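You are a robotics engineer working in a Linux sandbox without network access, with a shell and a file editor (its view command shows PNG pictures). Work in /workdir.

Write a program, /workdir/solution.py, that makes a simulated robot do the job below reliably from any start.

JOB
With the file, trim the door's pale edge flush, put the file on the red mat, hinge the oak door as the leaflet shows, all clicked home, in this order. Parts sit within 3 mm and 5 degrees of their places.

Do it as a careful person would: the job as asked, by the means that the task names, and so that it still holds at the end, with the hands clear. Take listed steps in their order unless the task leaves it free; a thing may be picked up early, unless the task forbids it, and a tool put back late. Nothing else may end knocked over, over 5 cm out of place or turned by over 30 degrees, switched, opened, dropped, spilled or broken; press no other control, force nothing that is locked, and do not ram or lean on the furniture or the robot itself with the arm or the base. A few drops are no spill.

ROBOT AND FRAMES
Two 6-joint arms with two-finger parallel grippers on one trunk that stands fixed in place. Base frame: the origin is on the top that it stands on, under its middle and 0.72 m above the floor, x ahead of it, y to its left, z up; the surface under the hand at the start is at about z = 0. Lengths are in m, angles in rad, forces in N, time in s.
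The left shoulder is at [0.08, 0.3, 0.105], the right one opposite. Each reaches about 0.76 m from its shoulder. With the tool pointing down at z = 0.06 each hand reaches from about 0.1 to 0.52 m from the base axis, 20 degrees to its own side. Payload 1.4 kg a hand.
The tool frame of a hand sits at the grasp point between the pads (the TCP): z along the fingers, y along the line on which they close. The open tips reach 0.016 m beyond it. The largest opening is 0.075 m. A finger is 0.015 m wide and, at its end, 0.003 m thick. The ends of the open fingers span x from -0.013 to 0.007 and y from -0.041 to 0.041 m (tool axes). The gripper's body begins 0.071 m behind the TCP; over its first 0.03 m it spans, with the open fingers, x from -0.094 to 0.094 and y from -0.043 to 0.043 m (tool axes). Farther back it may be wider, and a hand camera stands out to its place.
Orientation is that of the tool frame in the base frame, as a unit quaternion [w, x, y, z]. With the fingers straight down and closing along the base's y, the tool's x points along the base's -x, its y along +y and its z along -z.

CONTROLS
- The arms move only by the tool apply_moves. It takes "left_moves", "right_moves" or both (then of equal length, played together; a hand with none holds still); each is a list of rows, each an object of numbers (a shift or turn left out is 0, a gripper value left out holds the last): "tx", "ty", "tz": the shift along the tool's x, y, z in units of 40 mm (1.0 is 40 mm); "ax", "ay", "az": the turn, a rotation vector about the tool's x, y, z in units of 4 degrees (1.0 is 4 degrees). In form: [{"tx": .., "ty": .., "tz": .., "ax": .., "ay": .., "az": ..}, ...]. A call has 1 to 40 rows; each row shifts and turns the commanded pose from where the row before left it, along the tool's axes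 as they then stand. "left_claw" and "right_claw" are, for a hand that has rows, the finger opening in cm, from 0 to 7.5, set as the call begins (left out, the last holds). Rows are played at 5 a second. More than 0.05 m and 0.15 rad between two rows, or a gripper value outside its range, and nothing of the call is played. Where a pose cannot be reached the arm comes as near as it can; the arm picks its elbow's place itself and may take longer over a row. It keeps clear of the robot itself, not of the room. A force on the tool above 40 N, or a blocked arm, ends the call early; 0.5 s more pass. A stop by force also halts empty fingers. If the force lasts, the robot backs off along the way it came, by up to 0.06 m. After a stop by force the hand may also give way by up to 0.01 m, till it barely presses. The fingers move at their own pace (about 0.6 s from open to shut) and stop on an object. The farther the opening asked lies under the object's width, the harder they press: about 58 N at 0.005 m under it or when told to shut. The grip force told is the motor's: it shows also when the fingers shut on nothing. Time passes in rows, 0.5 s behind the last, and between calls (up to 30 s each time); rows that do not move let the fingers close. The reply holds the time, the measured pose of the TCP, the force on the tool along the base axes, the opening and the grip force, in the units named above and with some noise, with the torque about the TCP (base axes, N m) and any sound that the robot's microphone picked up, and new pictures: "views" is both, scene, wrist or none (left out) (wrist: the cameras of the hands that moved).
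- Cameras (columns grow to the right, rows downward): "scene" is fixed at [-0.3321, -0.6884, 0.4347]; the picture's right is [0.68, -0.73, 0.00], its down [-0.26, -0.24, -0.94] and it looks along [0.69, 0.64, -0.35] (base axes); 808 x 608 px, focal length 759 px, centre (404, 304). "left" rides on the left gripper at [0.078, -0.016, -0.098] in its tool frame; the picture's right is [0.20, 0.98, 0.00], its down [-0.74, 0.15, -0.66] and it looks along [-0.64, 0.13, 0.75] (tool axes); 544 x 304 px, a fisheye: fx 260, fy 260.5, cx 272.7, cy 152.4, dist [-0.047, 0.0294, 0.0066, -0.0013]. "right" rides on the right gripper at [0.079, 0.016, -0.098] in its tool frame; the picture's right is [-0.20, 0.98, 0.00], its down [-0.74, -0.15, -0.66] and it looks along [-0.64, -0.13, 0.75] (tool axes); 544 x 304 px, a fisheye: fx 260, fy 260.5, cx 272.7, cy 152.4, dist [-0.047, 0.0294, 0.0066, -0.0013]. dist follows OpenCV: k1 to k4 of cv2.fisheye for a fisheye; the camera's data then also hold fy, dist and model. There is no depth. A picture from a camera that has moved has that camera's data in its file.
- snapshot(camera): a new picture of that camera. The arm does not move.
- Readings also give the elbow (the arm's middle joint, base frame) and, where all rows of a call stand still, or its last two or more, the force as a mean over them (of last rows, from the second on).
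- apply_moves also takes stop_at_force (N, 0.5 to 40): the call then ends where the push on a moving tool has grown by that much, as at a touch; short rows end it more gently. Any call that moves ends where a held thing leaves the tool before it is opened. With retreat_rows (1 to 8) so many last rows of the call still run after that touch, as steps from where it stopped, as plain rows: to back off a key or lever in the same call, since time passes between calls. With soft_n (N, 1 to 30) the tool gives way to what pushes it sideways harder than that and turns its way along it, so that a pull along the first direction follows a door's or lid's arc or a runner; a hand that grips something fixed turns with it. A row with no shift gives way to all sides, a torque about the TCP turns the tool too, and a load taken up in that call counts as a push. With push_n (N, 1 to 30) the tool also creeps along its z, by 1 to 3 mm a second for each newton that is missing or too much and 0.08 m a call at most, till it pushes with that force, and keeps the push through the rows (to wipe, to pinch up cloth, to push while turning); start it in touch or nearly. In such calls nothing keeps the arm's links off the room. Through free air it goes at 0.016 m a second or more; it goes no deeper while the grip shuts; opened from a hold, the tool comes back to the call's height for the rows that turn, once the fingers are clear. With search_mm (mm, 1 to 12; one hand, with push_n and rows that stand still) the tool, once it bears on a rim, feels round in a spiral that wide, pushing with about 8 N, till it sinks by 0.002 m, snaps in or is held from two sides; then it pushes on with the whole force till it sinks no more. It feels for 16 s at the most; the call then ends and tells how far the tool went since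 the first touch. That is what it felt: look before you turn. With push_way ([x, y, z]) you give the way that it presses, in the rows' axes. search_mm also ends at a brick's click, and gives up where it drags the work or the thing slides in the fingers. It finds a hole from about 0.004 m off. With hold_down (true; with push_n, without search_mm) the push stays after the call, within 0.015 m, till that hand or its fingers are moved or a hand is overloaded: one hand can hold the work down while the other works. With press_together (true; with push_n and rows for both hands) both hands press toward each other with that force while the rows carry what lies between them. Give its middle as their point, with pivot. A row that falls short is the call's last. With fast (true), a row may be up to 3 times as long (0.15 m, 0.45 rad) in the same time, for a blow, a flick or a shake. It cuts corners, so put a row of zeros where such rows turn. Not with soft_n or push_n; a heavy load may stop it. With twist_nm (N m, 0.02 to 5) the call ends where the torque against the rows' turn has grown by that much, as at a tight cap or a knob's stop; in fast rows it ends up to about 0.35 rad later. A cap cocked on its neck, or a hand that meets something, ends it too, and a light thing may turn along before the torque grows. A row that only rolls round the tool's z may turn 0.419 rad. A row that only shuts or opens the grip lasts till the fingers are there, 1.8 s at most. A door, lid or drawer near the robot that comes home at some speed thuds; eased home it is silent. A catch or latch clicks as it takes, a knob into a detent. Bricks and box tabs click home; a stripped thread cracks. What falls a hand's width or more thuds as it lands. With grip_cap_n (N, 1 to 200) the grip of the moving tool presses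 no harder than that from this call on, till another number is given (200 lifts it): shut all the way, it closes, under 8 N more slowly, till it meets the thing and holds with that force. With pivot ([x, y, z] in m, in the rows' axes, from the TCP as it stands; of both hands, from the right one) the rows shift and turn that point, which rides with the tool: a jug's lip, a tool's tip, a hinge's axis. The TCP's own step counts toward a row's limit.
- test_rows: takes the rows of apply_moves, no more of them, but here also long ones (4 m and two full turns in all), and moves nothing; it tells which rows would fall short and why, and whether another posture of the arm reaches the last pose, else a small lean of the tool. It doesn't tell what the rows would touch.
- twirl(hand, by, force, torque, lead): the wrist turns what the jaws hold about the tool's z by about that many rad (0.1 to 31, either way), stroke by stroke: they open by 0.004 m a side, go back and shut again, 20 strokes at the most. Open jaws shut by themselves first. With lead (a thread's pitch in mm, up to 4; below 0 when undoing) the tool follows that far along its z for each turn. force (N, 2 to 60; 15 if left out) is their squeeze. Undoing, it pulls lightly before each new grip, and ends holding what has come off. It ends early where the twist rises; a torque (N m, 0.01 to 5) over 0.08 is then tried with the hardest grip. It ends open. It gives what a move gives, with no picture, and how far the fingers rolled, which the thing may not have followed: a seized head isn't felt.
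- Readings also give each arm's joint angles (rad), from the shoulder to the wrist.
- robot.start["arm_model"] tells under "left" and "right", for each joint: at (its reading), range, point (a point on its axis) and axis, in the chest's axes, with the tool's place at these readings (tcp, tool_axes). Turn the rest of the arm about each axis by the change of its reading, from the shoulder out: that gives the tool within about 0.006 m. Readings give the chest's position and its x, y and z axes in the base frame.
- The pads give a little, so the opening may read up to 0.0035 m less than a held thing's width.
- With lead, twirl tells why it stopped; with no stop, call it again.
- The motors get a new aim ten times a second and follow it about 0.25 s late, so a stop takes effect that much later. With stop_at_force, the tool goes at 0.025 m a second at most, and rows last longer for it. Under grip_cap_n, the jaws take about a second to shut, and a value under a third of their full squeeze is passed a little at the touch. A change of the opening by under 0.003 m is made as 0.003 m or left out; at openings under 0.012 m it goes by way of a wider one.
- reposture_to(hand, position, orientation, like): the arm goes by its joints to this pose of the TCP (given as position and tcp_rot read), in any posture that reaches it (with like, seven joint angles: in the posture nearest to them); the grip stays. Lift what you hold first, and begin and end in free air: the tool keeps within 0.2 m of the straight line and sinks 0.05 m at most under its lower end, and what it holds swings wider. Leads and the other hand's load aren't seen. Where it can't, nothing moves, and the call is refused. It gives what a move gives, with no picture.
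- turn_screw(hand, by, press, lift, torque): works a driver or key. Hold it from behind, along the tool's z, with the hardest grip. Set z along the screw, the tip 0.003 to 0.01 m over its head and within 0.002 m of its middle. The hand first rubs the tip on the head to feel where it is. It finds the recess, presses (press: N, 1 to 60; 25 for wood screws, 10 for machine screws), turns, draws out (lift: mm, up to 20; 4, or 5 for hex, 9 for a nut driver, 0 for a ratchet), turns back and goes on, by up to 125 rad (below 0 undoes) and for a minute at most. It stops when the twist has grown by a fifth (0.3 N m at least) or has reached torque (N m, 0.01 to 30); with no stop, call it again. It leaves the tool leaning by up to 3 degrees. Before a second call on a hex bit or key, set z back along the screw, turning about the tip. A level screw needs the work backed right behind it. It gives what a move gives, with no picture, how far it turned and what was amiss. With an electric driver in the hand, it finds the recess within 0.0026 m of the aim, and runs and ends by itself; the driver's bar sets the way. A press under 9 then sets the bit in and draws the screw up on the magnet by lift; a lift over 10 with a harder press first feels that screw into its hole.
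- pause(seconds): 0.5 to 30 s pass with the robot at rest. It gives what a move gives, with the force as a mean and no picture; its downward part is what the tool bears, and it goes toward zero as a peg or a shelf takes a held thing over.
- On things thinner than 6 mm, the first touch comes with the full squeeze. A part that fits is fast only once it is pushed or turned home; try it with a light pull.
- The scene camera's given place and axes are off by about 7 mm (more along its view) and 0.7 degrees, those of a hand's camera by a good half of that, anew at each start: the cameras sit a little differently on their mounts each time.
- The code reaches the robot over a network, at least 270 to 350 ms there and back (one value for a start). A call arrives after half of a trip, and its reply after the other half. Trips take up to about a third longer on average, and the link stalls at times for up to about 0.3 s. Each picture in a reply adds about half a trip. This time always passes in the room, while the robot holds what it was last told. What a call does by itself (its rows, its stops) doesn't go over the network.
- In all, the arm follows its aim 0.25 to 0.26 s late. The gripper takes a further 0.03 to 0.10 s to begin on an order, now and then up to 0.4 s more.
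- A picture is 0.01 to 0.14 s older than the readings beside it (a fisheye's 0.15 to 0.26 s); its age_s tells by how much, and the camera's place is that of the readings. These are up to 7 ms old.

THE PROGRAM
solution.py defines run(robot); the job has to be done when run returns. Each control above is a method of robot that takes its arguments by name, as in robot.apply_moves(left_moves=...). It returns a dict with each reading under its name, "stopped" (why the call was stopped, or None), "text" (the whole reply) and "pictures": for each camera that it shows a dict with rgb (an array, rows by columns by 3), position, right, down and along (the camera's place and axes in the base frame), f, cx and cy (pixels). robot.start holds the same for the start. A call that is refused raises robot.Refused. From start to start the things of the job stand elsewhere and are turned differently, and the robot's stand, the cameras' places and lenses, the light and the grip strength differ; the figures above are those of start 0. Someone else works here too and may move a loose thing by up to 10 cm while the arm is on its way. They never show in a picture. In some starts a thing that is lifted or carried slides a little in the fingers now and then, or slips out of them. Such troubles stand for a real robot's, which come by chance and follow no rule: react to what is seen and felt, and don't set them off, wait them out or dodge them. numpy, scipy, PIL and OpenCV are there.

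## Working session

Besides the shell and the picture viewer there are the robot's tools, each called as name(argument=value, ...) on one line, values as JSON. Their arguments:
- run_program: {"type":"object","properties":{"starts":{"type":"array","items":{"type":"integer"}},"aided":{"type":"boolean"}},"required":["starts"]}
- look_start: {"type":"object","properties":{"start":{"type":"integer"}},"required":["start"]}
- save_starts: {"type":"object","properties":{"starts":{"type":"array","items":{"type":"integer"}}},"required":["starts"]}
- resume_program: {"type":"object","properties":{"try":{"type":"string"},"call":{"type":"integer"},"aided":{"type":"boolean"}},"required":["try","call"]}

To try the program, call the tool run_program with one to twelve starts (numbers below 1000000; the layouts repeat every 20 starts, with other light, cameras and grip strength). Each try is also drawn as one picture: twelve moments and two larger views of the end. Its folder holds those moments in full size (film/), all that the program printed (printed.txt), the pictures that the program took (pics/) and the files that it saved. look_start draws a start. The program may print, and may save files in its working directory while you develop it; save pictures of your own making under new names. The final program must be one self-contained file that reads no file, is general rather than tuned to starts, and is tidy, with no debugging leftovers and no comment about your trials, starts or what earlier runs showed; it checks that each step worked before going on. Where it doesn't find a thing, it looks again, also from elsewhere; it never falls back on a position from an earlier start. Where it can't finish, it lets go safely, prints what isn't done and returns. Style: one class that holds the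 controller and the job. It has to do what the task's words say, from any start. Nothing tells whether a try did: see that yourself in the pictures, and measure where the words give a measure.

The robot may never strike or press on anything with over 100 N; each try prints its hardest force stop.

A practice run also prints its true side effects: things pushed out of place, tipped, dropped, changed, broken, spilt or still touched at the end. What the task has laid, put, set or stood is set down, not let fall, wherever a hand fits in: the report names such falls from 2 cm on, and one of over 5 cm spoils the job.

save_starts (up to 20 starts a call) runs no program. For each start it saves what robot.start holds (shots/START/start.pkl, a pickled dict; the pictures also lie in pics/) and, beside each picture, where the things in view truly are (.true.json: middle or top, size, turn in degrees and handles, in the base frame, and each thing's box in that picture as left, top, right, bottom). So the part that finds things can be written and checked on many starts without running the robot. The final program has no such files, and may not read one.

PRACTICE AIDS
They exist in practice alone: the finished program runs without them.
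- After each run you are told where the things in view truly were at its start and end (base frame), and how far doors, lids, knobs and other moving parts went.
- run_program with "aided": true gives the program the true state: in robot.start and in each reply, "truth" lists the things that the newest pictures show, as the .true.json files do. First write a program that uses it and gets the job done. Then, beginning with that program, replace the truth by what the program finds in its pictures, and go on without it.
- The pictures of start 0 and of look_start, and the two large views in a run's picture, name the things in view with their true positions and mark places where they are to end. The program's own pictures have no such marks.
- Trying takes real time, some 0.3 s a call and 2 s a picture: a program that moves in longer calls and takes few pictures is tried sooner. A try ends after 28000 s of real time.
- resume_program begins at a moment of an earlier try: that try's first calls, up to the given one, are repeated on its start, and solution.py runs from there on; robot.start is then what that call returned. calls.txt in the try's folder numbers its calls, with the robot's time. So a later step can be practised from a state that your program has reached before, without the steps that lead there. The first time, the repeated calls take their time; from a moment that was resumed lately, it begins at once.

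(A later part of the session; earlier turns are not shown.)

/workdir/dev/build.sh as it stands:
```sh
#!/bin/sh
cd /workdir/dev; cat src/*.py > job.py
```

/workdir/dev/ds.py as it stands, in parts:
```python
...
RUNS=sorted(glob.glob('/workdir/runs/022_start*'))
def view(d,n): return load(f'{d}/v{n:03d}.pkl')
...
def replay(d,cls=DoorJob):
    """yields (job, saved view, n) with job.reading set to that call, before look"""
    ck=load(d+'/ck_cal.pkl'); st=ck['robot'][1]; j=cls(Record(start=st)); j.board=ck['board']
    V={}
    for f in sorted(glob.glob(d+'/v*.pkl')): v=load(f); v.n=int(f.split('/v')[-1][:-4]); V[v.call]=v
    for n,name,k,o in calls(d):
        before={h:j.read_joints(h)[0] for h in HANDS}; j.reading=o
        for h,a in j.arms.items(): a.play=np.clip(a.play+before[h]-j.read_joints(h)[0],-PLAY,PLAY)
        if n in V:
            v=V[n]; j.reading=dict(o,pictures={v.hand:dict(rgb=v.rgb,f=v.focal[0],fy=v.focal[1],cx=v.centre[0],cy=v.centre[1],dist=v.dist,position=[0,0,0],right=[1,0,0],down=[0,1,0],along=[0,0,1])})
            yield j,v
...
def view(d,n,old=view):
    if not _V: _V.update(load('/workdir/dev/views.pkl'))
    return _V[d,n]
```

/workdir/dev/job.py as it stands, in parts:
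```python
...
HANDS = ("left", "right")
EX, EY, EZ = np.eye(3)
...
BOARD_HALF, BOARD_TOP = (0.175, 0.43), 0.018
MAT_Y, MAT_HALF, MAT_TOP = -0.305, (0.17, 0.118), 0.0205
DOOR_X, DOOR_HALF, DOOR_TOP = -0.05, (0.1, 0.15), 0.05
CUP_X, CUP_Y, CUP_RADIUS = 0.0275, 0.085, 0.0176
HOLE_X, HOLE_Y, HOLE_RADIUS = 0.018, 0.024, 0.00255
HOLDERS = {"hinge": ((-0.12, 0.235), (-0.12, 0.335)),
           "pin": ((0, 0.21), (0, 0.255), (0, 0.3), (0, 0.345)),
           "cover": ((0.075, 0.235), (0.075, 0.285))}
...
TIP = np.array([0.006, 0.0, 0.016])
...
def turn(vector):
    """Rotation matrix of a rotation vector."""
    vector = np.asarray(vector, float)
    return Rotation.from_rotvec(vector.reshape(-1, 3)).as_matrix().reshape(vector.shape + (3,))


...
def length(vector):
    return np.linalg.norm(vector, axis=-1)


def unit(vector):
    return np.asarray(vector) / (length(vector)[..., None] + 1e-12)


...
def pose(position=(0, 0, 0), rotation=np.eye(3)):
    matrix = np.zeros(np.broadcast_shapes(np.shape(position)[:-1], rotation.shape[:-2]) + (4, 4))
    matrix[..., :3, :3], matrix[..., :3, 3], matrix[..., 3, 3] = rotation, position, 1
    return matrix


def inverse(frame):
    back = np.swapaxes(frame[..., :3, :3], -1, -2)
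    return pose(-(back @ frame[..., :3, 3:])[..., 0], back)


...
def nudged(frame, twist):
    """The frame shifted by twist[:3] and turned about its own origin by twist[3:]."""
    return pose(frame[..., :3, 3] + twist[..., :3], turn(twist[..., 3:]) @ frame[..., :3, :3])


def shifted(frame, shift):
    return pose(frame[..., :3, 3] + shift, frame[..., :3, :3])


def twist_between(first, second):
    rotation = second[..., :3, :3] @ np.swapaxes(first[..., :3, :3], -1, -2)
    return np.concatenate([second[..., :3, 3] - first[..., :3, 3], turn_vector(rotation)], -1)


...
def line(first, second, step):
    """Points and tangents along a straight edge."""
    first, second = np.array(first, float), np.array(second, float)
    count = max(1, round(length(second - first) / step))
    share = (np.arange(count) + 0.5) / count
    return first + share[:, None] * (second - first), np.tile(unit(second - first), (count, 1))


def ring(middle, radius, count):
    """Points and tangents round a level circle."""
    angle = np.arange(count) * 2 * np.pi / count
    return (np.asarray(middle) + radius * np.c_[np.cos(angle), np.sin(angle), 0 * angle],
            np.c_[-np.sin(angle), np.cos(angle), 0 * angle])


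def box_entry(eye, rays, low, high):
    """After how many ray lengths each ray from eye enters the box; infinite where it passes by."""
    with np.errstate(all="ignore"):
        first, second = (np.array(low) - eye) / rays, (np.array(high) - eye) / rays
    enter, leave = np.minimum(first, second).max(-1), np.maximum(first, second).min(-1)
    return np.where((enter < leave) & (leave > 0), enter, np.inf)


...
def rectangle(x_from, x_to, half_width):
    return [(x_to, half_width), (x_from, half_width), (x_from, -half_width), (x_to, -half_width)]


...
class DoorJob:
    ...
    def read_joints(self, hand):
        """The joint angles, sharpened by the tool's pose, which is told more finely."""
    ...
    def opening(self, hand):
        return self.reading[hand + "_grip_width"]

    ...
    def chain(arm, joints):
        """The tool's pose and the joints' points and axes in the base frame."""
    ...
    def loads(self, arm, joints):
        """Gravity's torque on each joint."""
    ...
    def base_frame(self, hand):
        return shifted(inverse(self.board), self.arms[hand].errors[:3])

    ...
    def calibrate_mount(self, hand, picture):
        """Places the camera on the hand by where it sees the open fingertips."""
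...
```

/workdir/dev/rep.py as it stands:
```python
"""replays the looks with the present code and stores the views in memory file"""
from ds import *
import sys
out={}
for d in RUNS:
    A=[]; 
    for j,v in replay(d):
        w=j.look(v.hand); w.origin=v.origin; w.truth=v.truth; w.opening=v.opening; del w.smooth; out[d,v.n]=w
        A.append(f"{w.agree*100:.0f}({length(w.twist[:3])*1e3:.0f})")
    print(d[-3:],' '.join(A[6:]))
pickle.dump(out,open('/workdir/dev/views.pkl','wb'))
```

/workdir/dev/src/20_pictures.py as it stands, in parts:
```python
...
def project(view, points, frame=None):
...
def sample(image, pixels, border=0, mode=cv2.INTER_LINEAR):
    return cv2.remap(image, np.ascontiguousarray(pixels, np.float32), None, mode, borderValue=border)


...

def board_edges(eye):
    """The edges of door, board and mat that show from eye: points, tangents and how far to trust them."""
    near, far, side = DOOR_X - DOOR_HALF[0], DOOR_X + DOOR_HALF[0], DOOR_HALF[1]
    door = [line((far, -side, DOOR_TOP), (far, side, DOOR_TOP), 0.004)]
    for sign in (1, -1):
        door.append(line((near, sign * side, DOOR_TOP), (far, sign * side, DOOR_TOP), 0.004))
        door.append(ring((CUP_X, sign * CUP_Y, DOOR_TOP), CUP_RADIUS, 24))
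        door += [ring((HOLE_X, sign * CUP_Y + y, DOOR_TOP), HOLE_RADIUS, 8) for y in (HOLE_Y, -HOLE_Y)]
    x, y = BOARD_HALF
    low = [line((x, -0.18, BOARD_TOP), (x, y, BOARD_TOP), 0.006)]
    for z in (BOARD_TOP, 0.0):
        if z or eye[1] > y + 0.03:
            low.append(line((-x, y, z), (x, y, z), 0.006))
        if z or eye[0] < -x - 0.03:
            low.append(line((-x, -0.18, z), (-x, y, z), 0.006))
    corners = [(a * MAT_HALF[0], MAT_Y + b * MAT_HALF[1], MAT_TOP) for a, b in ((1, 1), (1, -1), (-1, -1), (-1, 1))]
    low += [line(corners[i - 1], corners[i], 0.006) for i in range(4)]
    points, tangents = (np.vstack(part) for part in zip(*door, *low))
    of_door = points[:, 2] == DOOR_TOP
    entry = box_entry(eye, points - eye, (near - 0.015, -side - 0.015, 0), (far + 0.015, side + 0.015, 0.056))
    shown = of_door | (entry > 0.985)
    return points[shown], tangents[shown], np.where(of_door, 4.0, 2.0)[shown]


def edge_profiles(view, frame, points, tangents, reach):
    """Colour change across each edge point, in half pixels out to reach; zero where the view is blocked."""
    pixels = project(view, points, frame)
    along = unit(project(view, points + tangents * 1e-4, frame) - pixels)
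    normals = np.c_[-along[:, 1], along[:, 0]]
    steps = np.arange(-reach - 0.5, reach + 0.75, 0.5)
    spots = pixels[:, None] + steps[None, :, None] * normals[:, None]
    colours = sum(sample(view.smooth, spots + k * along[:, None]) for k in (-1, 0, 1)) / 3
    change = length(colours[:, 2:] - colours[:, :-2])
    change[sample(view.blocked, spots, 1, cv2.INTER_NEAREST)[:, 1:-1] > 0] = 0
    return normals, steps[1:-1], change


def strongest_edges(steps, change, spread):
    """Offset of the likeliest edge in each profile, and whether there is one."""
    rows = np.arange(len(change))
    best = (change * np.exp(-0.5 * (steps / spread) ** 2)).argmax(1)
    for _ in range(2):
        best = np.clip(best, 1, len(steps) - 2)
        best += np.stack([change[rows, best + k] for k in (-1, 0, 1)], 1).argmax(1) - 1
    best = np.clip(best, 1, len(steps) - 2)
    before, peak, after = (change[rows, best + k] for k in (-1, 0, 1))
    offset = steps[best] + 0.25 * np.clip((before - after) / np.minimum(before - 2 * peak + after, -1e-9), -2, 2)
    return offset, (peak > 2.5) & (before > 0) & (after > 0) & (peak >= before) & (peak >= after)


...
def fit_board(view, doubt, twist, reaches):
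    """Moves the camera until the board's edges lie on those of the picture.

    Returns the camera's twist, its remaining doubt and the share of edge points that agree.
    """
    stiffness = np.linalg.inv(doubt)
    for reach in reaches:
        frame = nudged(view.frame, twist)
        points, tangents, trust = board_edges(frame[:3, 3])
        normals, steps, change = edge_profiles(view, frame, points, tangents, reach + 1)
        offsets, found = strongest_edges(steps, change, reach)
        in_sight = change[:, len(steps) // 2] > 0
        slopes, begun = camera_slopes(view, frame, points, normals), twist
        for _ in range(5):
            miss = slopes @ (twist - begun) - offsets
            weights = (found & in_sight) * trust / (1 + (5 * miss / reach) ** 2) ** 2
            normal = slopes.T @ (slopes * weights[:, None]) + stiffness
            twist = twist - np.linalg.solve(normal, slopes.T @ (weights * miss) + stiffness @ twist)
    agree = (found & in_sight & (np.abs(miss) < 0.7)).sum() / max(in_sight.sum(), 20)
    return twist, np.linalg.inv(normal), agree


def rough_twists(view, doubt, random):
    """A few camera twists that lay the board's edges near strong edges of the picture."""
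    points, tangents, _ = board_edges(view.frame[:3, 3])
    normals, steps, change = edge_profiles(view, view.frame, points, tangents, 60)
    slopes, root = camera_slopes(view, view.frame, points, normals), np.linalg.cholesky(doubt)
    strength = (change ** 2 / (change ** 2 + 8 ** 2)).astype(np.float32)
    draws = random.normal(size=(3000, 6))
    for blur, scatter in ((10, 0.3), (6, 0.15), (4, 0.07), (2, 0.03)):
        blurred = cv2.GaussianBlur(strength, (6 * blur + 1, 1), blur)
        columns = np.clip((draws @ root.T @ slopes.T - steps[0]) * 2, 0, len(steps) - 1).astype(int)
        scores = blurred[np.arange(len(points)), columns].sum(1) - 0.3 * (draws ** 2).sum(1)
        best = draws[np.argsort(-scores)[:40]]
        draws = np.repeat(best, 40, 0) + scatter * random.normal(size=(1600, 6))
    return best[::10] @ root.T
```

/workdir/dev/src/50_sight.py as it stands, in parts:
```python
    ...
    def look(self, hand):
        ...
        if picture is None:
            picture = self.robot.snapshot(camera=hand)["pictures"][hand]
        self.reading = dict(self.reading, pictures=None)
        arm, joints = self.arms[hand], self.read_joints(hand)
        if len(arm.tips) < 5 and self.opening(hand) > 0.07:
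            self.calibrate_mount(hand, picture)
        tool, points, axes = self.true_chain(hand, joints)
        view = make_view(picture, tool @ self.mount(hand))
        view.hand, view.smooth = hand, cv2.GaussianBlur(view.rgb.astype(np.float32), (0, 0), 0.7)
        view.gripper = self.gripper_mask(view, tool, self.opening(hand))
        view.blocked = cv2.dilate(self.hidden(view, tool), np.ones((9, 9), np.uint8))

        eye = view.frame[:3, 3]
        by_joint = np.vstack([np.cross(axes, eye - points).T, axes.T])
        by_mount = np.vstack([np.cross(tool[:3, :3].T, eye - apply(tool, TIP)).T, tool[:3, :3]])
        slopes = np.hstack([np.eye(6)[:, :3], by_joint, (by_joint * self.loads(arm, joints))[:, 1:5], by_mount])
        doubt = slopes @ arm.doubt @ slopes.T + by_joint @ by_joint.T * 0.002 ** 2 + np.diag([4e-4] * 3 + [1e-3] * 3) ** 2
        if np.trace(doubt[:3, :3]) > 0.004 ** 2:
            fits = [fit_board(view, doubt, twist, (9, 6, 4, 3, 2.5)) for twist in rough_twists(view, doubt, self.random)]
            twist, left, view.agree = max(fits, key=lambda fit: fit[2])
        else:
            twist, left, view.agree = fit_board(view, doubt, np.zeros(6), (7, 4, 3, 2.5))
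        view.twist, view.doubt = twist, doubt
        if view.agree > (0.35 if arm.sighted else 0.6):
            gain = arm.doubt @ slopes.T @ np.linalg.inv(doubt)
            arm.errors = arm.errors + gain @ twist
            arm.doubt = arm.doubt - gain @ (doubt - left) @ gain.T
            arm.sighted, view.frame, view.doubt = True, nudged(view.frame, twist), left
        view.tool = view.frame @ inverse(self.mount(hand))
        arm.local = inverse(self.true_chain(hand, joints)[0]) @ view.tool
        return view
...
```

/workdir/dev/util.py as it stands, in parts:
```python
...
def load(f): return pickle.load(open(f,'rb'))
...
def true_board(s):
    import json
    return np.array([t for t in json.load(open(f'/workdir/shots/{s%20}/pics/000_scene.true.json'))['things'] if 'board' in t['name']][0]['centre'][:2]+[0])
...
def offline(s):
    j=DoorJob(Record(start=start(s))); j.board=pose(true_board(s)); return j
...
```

View /workdir/pics/a.png

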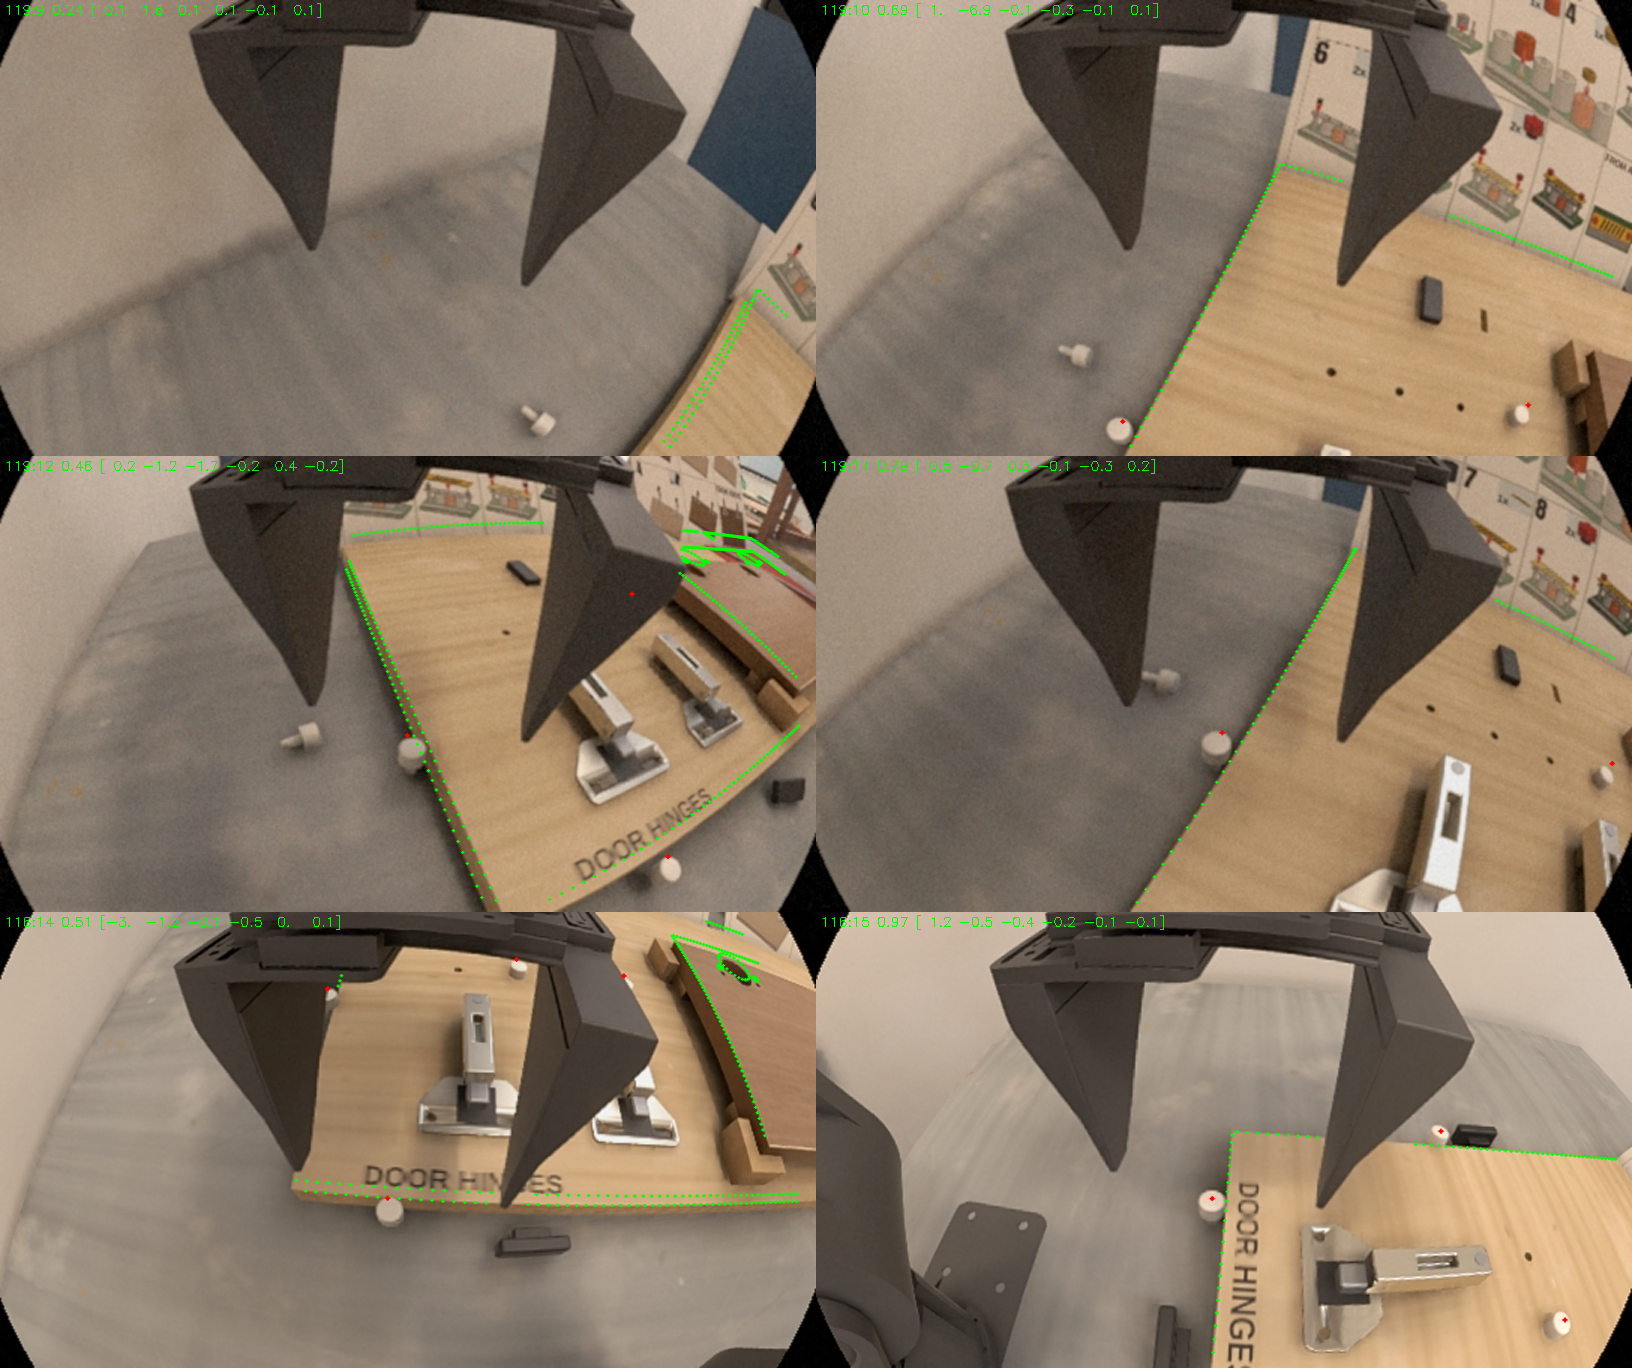

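```bash
cd /workdir/dev; python - <<'E'
p='src/20_pictures.py'; s=open(p).read()
a=s.index('def board_edges'); b=s.index('def strongest_edges')
s=s[:a]+'''def board_edges(eye):
    """The edges of door, board and mat that show from eye: points, tangents and tints.

    A tint is the change of colour from an edge's left to its right; it is zero where any change will do.
    """
    near, far, side = DOOR_X - DOOR_HALF[0], DOOR_X + DOOR_HALF[0], DOOR_HALF[1]
    any_change, lighter, off_wood, off_red = np.zeros(3), np.ones(3) / 3, np.array([-1, 0, 1]), np.array([-0.5, 0.5, 0])
    edges = [(line((far, -side, DOOR_TOP), (far, side, DOOR_TOP), 0.004), any_change)]
    for sign in (1, -1):
        edges.append((line((near, sign * side, DOOR_TOP), (far, sign * side, DOOR_TOP), 0.004), any_change))
        edges.append((ring((CUP_X, sign * CUP_Y, DOOR_TOP), CUP_RADIUS, 24), any_change))
        edges += [(ring((HOLE_X, sign * CUP_Y + y, DOOR_TOP), HOLE_RADIUS, 8), lighter) for y in (HOLE_Y, -HOLE_Y)]
    edges += [(ring((*middle, BOARD_TOP), HOLE_RADIUS, 8), lighter) for middle in HOLDERS["pin"]]
    x, y = BOARD_HALF
    corners = np.array([(x, -0.18, 0), (x, y, 0), (-x, y, 0), (-x, -0.18, 0)])
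    for first, second in zip(corners, corners[1:]):
        outside = np.cross(unit(second - first), EZ) @ (eye - first) / eye[2]
        top = line(first + BOARD_TOP * EZ, second + BOARD_TOP * EZ, 0.005)
        edges += [(top, off_wood)] if outside < 0 else [(line(first, second, 0.005), off_wood)]
        edges += [(top, -lighter)] if outside > 0.15 else []
    corners = [(*np.add(corner, (0, MAT_Y)), MAT_TOP) for corner in rectangle(-MAT_HALF[0], *MAT_HALF)]
    edges += [(line(corners[i - 1], corners[i], 0.005), off_red) for i in range(4)]
    points, tangents, tints = (np.vstack(part) for part in zip(*[(*edge, edge[0] * 0 + tint) for edge, tint in edges]))
    entry = box_entry(eye, points - eye, (near - 0.015, -side - 0.015, 0), (far + 0.015, side + 0.015, 0.056))
    shown = (points[:, 2] == DOOR_TOP) | (entry > 0.985)
    return points[shown], tangents[shown], tints[shown]


def edge_profiles(view, frame, reach):
    """The board's edge points with their normals in the picture, their weights, and the colour change across each.

    The change is sampled in half pixels out to reach; it is negative where the view is blocked.
    """
    points, tangents, tints = board_edges(frame[:3, 3])
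    pixels = project(view, points, frame)
    stride = (project(view, points + tangents * 1e-4, frame) - pixels) * 40
    along = unit(stride)
    normals = np.c_[-along[:, 1], along[:, 0]]
    steps = np.arange(-reach - 0.5, reach + 0.75, 0.5)
    spots = pixels[:, None] + steps[None, :, None] * normals[:, None]
    colours = sum(sample(view.smooth, spots + k * along[:, None]) for k in (-1, 0, 1)) / 3
    change = colours[:, 2:] - colours[:, :-2]
    change = np.where(tints.any(1)[:, None], (change @ tints[:, :, None])[..., 0].clip(0), length(change) / 3 ** 0.5)
    change[sample(view.blocked, spots, 1, cv2.INTER_NEAREST)[:, 1:-1] > 0] = -1e-6
    return points, normals, np.minimum(length(stride) / 4, 1), steps[1:-1], change


'''+s[b:]
s=s.replace("(peak > 2.5) & (before > 0) & (after > 0)","(peak > 0.018) & (before >= 0) & (after >= 0)")
s=s.replace("""        points, tangents, trust = board_edges(frame[:3, 3])
        normals, steps, change = edge_profiles(view, frame, points, tangents, reach + 1)
""","""        points, normals, trust, steps, change = edge_profiles(view, frame, reach + 1)
""").replace("in_sight = change[:, len(steps) // 2] > 0","trust = trust * (change[:, len(steps) // 2] >= 0)")
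s=s.replace("weights = (found & in_sight) * trust / (1","weights = 3 * found * trust / (1")
s=s.replace("agree = (found & in_sight & (np.abs(miss) < 0.7)).sum() / max(in_sight.sum(), 20)","agree = trust[found & (np.abs(miss) < 0.7)].sum() / max(trust.sum(), 20)")
s=s.replace("""    points, tangents, _ = board_edges(view.frame[:3, 3])
    normals, steps, change = edge_profiles(view, view.frame, points, tangents, 60)
""","""    points, normals, trust, steps, change = edge_profiles(view, view.frame, 60)
""").replace("strength = (change ** 2 / (change ** 2 + 8 ** 2)).astype(np.float32)","strength = (trust[:, None] * change ** 2 / (change ** 2 + 0.05 ** 2)).astype(np.float32)")
open(p,'w').write(s)
p='src/50_sight.py'; s=open(p).read()
s=s.replace("cv2.GaussianBlur(view.rgb.astype(np.float32), (0, 0), 0.7)","np.log(cv2.GaussianBlur(view.rgb.astype(np.float32), (0, 0), 0.7) + 12)")
a=s.index("        if np.trace(doubt"); b=s.index("        view.twist")
s=s[:a]+"""        fits = [fit_board(view, doubt, np.zeros(6), (7, 4, 3, 2.5))]
        if fits[0][2] < 0.85:
            fits += [fit_board(view, doubt, twist, (7, 4, 3, 2.5)) for twist in rough_twists(view, 3 * doubt, self.random)]
        twist, left, view.agree = max(fits, key=lambda fit: fit[2])
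"""+s[b:]
open(p,'w').write(s)
p='ds.py'; s=open(p).read()
s=s.replace("j.board=ck['board']\n","j.board=ck['board']; j.anchored=False\n").replace("            v=V[n]; j.reading","""            if V[n].hand=='left' and not j.anchored: j.anchored=True; j.board=inverse(j.base_frame('right')); j.arms['right'].errors[:3]=0
            v=V[n]; j.reading""")
open(p,'w').write(s)
E
./build.sh; time python rep.py; python fitv.py pin 26 3 10
```

```text
100 86(1) 84(3) 85(1) 74(6) 90(2) 98(1) 79(2) 48(1) 100(1) 78(1) 49(1) 98(0) 86(1) 75(1) 81(1) 78(1) 94(2) 91(1) 80(5)
105 85(0) 80(2) 76(5) 77(1) 82(1) 67(2) 72(2) 62(1) 75(4) 87(2) 82(1) 81(1) 84(1) 76(1) 84(1) 82(1) 72(1) 88(2) 95(2) 89(2) 77(4)
107 84(1) 82(3) 79(0) 73(3) 94(1) 83(1) 81(1) 89(2) 75(0) 70(1) 83(1) 72(1) 80(1) 90(5) 89(4) 72(3)
110 81(1) 73(2) 78(1) 85(1) 72(1) 85(1) 80(1) 83(1) 74(2) 64(1) 81(1) 88(1) 89(1) 82(1) 81(1) 76(0) 86(2) 91(1) 83(2) 69(4)
112 83(2) 78(1) 82(1) 73(6) 57(1) 75(1) 75(2) 54(2) 77(1) 61(1) 86(2) 86(1) 82(1) 73(1) 78(0) 77(1) 78(1) 71(2) 96(4) 96(1) 92(2) 84(4)
113 87(2) 83(2) 78(1) 86(3) 59(2) 84(1) 84(2) 81(0) 76(1) 86(0) 58(2) 100(1) 100(1) 67(1) 97(1) 80(1) 83(1) 84(1) 84(2) 89(2) 93(2) 75(2) 73(5)
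114 84(1) 81(3) 86(1) 74(4) 54(5) 82(1) 70(1) 74(1) 77(1) 87(1) 74(0) 80(2) 92(1) 56(2) 85(1) 86(1) 73(2) 94(1) 80(1) 80(1) 85(0) 72(0) 94(1) 93(1) 94(2) 88(5)
116 86(1) 78(1) 87(1) 79(4) 84(2) 78(1) 85(1) 89(1) 77(1) 79(1) 75(1) 97(1) 86(0) 79(1) 97(1) 85(0) 86(1) 81(0) 96(1) 92(2) 97(1) 95(2) 82(4)
117 81(2) 82(1) 85(4) 62(1) 75(1) 77(1) 83(0) 76(0) 82(1) 82(1) 81(0) 83(0) 59(1) 83(1) 71(1) 78(1) 76(0) 71(0) 93(1) 93(1) 91(2) 87(4)
119 83(2) 83(3) 43(9) 62(2) 76(1) 61(3) 84(1) 76(1) 77(0) 78(1) 85(1) 97(2) 85(1) 91(1) 54(1) 97(2) 88(1) 77(2) 86(2) 84(2) 90(2) 90(0) 89(2) 86(5)
100 [14, 15, 16] [ 2.2 -1.4  1.9] tilt 178/180 yaw -122/-4 sc 53 [0.57 0.51 0.51] 0.1s
100 [17, 18, 19] [ 1.7 -1.9  4.9] tilt 95/91 yaw -1/176 sc 54 [0.63 0.5  0.49] 0.1s
100 [20, 21, 22] [ 0.1 -0.8 -1. ] tilt 1/0 yaw 154/-90 sc 54 [0.72 0.78 0.74] 0.1s
105 [15, 16, 17] [ 0.1 -0.6 -0.1] tilt 87/91 yaw 82/-98 sc 90 [0.73 0.72 0.67] 0.1s
105 [18, 19, 20] [7.3 4.  0. ] tilt 29/0 yaw -49/70 sc -23 [0.17 0.14 0.23] 0.1s
110 [14, 15, 16] [ 0.5  0.4 -1.4] tilt 1/0 yaw 122/33 sc 78 [0.64 0.65 0.65] 0.1s
110 [19] [ 0.4 -0.7  0.7] tilt 81/91 yaw -94/83 sc 33 [0.74] 0.1s
110 [20, 21, 22] [ 0.9 -0.9 -0.8] tilt 0/0 yaw 106/138 sc 75 [0.69 0.75 0.75] 0.1s
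112 [17, 18] [ 0.7 -1.5 -0.8] tilt 0/0 yaw 37/24 sc 54 [0.8  0.81] 0.1s
112 [19, 20, 21] [ 1.6 -1.8  0.3] tilt 0/0 yaw 50/-96 sc 79 [0.78 0.71 0.8 ] 0.2s
112 [22, 23, 24] [ 0.1 -0.8 -1. ] tilt 1/0 yaw 78/-90 sc 54 [0.68 0.72 0.73] 0.1s
113 [14, 15, 16] [-0.1 -0.3 -0.9] tilt 1/4 yaw -0/166 sc 72 [0.76 0.61 0.72] 0.1s
113 [17, 18, 19] [ 1.5 -0.3  0.8] tilt 95/91 yaw -9/-8 sc 82 [0.68 0.6  0.63] 0.2s
113 [20, 21, 22] [ 1.3 -0.7 -0.2] tilt 5/0 yaw 178/6 sc 71 [0.65 0.72 0.67] 0.1s
114 [14, 15, 16] [ 0.5 -0.7  0.2] tilt 179/180 yaw 142/82 sc 53 [0.47 0.54 0.54] 0.2s
114 [20, 21, 22] [-2.4  2.7  6.3] tilt 152/91 yaw 37/-171 sc 40 [0.45 0.46 0.58] 0.1s
114 [23, 24, 25] [ 1.1 -1.1 -0.7] tilt 0/0 yaw -156/45 sc 72 [0.64 0.7  0.69] 0.1s
116 [14, 15, 16] [-0.   1.5 -2.4] tilt 11/0 yaw -49/-59 sc 57 [0.67 0.71 0.62] 0.1s
116 [20, 21, 22] [ 1.7 -1.2 -0.9] tilt 5/4 yaw -76/-35 sc 67 [0.72 0.75 0.75] 0.1s
117 [13, 14, 15] [-0.2 -0.8  1.5] tilt 93/91 yaw 105/106 sc 64 [0.62 0.55 0.54] 0.2s
119 [12, 13, 14] [ 1.4 -1.3  0. ] tilt 3/0 yaw -29/-46 sc 66 [0.7  0.66 0.63] 0.1s
119 [18, 19, 20] [ 0.4 -1.2 -1. ] tilt 1/0 yaw 30/21 sc 78 [0.81 0.71 0.84] 0.1s
119 [21, 22, 23] [ 1.5 -1.6  2.3] tilt 89/91 yaw 10/-169 sc 48 [0.41 0.57 0.52] 0.2s
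real	0m33.387s
user	0m53.346s
sys	0m1.366s
```

```bash
cd /workdir/dev; export OMP_NUM_THREADS=1 OPENBLAS_NUM_THREADS=1; cat > t17.py <<'E'
from ds import *
import job
data={}
for d in RUNS:
    L=[]; last={h:None for h in HANDS}
    for j,v in replay(d):
        w=view(d,v.n); h=v.hand; q=j.read_joints(h)
        if len(j.arms[h].tips)<5 and j.opening(h)>.07: j.calibrate_mount(h,j.reading['pictures'][h])
        w.smooth=np.log(cv2.GaussianBlur(w.rgb.astype(np.float32),(0,0),.7)+12)
        D=np.diag([3e-3]*3+[1e-2]*3)**2; tw,left,ag=fit_board(w,D,np.zeros(6),(3,2.5)); del w.smooth
        if h=='left': L.append((q,j.arms[h].play,nudged(w.frame,tw),np.linalg.inv(left)-np.linalg.inv(D),v.n,0*q if last[h] is None else np.sign(q-last[h])))
        last[h]=q
    data[d]=(j.arms['left'],L,pose(true_board(int(d[-3:]))))
pickle.dump(data,open('cal.pkl','wb'))
E
python t17.py; cat > t18.py <<'E'
from ds import *
from scipy.optimize import least_squares
import copy
data=load('cal.pkl'); j=offline(0)
TERMS=dict(sign=(4,.003),dirn=(6,.002),links=(5,.002),tilt=(2,.005),sag6=(1,.003),cam=(3,.002),ecc=(10,.005),scale=(6,.01),skew=(8,.004))
def model(arm,q,play,dirn,p,terms,B):
    ld=j.loads(arm,q); b=q+p[3:9]+np.r_[0,p[9:13],0]*ld; b[:,0]+=play; k=16; a=copy.copy(arm); base=pose(p[:3]); M=pose(TIP,turn(p[13:16]))@pose(-TIP)@arm.mount
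    for t in terms:
        x=p[k:k+TERMS[t][0]]; k+=len(x)
        if t=='sign': b[:,1:5]+=x*np.tanh(ld[:,1:5]/.03)
        if t=='dirn': b+=x*dirn
        if t=='links':
            a.points=arm.points.copy(); a.points[2:,2]+=x[0]; a.points[3:,2]+=x[1]; a.points[4:,2]+=x[2]; a.points[1:,0]+=x[3]; a.points[1:,1]+=x[4]; a.tool=shifted(arm.tool,(x[3],x[4],x[:3].sum()))
        if t=='tilt': base=base@pose(arm.points[0],turn([x[0],x[1],0]))@pose(-arm.points[0])
        if t=='sag6': T,P,A=j.chain(arm,q); b[:,5]+=x[0]*T[:,2,1]
        if t=='cam': M=shifted(M,x)
        if t=='ecc': b[:,:5]+=x[:5]*np.sin(q[:,:5])+x[5:]*np.cos(q[:,:5])
        if t=='scale': b+=x*(q-q.mean(0))
        if t=='skew': a.axes=arm.axes.copy(); a.axes[1:4,0]+=x[:3]; a.axes[1:4,2]+=x[3:6]; a.axes[4,1]+=x[6]; a.axes[5,0]+=x[7]; a.axes=unit(a.axes)
    return inverse(B)@base@j.chain(a,b)[0]@M
def fit(terms,show=False):
    out=[]
    for d,(arm,L,B) in data.items():
        q,play,F,I,n,dirn=(np.array(x) for x in zip(*L)); sd=np.r_[.02,.02,.002,[.03,.02,.05,.03,.03,.02],[.003,.01,.01,.02],[.007]*3,np.concatenate([[]]+[[TERMS[t][1]]*TERMS[t][0] for t in terms])]
        R=np.diag([5e-4]*3+[2e-3]*3)**2; W=np.array([np.linalg.cholesky(np.linalg.inv(np.linalg.inv(i+np.eye(6))+R)).T for i in I])
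        f=lambda p:np.r_[(W@twist_between(model(arm,q,play,dirn,p,terms,B),F)[...,None]).ravel(),p/sd]
        r=least_squares(f,0*sd,x_scale=sd); ev=r.cost+.5*np.linalg.slogdet((r.jac*sd).T@(r.jac*sd))[1]; out.append((r.cost,ev))
        if show: print(d[-3:],(r.x[9:]*1e3).round(1).tolist(),'\n    ',np.sqrt((r.fun[:6*len(q)].reshape(-1,6)**2).sum(1)).round(1).tolist())
    print(terms,np.array(out)[:,0].round().tolist(),np.sum(out,0).round())
if __name__=='__main__':
  fit([])
  for t in TERMS: fit([t])
E
python t18.py
```

```text
[] [119.0, 143.0, 94.0, 52.0, 130.0, 130.0, 193.0, 80.0, 75.0, 234.0] [1249. 1681.]
['sign'] [118.0, 139.0, 91.0, 46.0, 125.0, 129.0, 186.0, 79.0, 72.0, 228.0] [1212. 1658.]
['dirn'] [113.0, 142.0, 91.0, 47.0, 127.0, 117.0, 168.0, 77.0, 71.0, 214.0] [1166. 1682.]
['links'] [113.0, 141.0, 80.0, 48.0, 115.0, 124.0, 175.0, 78.0, 59.0, 221.0] [1155. 1631.]
['tilt'] [38.0, 45.0, 52.0, 43.0, 48.0, 55.0, 68.0, 36.0, 45.0, 65.0] [494. 958.]
['sag6'] [119.0, 143.0, 94.0, 52.0, 130.0, 130.0, 193.0, 80.0, 75.0, 234.0] [1249. 1681.]
['cam'] [113.0, 140.0, 87.0, 49.0, 125.0, 127.0, 184.0, 78.0, 73.0, 230.0] [1206. 1679.]
['ecc'] [108.0, 142.0, 87.0, 49.0, 123.0, 127.0, 184.0, 78.0, 70.0, 215.0] [1182. 1654.]
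['scale'] [109.0, 141.0, 89.0, 47.0, 127.0, 126.0, 190.0, 78.0, 73.0, 226.0] [1207. 1715.]
['skew'] [114.0, 137.0, 84.0, 50.0, 122.0, 123.0, 175.0, 71.0, 66.0, 226.0] [1168. 1649.]
```

```bash
cd /workdir/dev; export OMP_NUM_THREADS=1 OPENBLAS_NUM_THREADS=1; python - <<'E'
from t18 import *
TERMS['tilt']=(2,.012)
fit(['tilt'],True)
for t in TERMS:
    if t!='tilt': fit(['tilt',t])
E
```

```text
100 [0.5, 4.4, 17.1, 27.0, -5.9, -8.7, 1.1, -0.6, -16.4] 
     [2.3, 2.6, 1.3, 1.6, 1.7, 1.4, 1.9, 1.6, 1.6, 1.6, 1.6, 1.1, 2.2, 1.3, 2.2, 1.1, 1.9, 2.1]
105 [1.0, 0.9, 15.2, 34.0, 0.7, -2.9, 3.2, 4.4, -16.3] 
     [1.9, 1.3, 0.9, 1.3, 1.8, 0.8, 1.3, 2.8, 1.6, 2.3, 2.3, 2.2, 1.3, 1.8, 1.4, 1.4, 2.4, 2.5, 2.4]
107 [1.2, 3.6, 12.8, 23.6, 5.0, 1.9, -6.6, -0.9, -12.7] 
     [1.6, 2.1, 1.9, 2.2, 1.9, 4.7, 0.6, 1.7, 1.8, 2.6, 2.2, 1.6, 3.8, 2.9, 1.9]
110 [0.9, 2.6, 9.8, 25.8, -0.1, 0.9, 6.3, -2.8, -1.7] 
     [2.2, 1.8, 1.5, 2.5, 0.9, 2.3, 2.4, 2.1, 1.6, 1.6, 2.3, 1.9, 1.2, 2.2, 1.6, 2.2, 2.8, 1.5, 0.9]
112 [0.9, 2.8, 13.8, 22.0, 4.9, -3.9, -3.1, 1.4, -16.4] 
     [1.9, 2.2, 0.7, 2.2, 1.5, 2.1, 1.3, 1.5, 1.9, 2.8, 0.7, 2.3, 2.0, 1.5, 3.4, 1.2, 1.5, 1.3, 2.2, 2.8]
113 [0.6, 3.0, 15.6, 36.4, 0.2, 1.7, -2.0, 1.8, -13.0] 
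     [1.8, 2.1, 1.3, 0.6, 1.4, 1.1, 1.7, 2.7, 2.2, 2.6, 1.5, 0.6, 3.4, 1.3, 0.9, 2.1, 1.7, 1.3, 2.6, 2.5, 2.1]
114 [1.0, 3.2, 14.8, 42.9, -9.8, -7.9, 4.7, 3.7, -13.8] 
     [1.3, 2.2, 1.6, 3.1, 1.7, 1.1, 1.6, 2.6, 2.3, 2.2, 1.6, 2.8, 3.6, 4.0, 2.2, 1.1, 1.4, 1.4, 2.3, 1.5, 3.0, 2.0, 1.4, 1.6]
116 [1.0, 1.9, 10.7, 31.1, 2.0, -5.5, -0.6, -3.6, -11.4] 
     [1.5, 2.6, 2.2, 2.0, 1.5, 1.6, 1.5, 1.8, 1.5, 2.0, 2.0, 1.4, 1.0, 0.6, 2.3, 1.0, 1.1, 0.7, 1.2, 0.9, 0.8]
117 [1.1, 2.0, 15.2, 23.5, -1.1, -9.0, 1.7, 3.5, -6.5] 
     [4.2, 2.1, 0.9, 1.5, 3.0, 0.6, 1.6, 2.1, 2.2, 3.3, 2.5, 1.0, 0.8, 0.9, 2.7, 0.5, 0.6, 1.5, 1.2, 1.4]
119 [0.8, 1.4, 12.3, 32.8, 2.0, -3.8, 1.8, 0.1, -21.8] 
     [2.9, 2.2, 1.2, 2.8, 2.2, 3.1, 1.2, 0.7, 1.8, 1.8, 2.2, 1.6, 2.3, 1.2, 1.7, 0.4, 2.0, 1.5, 2.8, 2.4, 3.0, 3.0]
['tilt'] [34.0, 40.0, 49.0, 43.0, 43.0, 53.0, 65.0, 33.0, 44.0, 58.0] [462. 943.]
['tilt', 'sign'] [32.0, 38.0, 48.0, 39.0, 41.0, 50.0, 62.0, 32.0, 43.0, 55.0] [440. 935.]
['tilt', 'dirn'] [32.0, 39.0, 46.0, 39.0, 38.0, 47.0, 59.0, 29.0, 43.0, 50.0] [422. 986.]
['tilt', 'links'] [31.0, 40.0, 42.0, 40.0, 40.0, 51.0, 59.0, 33.0, 35.0, 54.0] [422. 946.]
['tilt', 'sag6'] [34.0, 40.0, 49.0, 43.0, 43.0, 52.0, 65.0, 33.0, 44.0, 58.0] [462. 943.]
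['tilt', 'cam'] [31.0, 39.0, 43.0, 40.0, 40.0, 52.0, 63.0, 33.0, 43.0, 56.0] [440. 963.]
['tilt', 'ecc'] [31.0, 39.0, 46.0, 40.0, 40.0, 51.0, 62.0, 32.0, 40.0, 53.0] [434. 954.]
['tilt', 'scale'] [29.0, 38.0, 44.0, 38.0, 39.0, 46.0, 62.0, 30.0, 40.0, 52.0] [419. 976.]
['tilt', 'skew'] [32.0, 39.0, 46.0, 41.0, 42.0, 51.0, 61.0, 32.0, 40.0, 55.0] [437. 967.]
```

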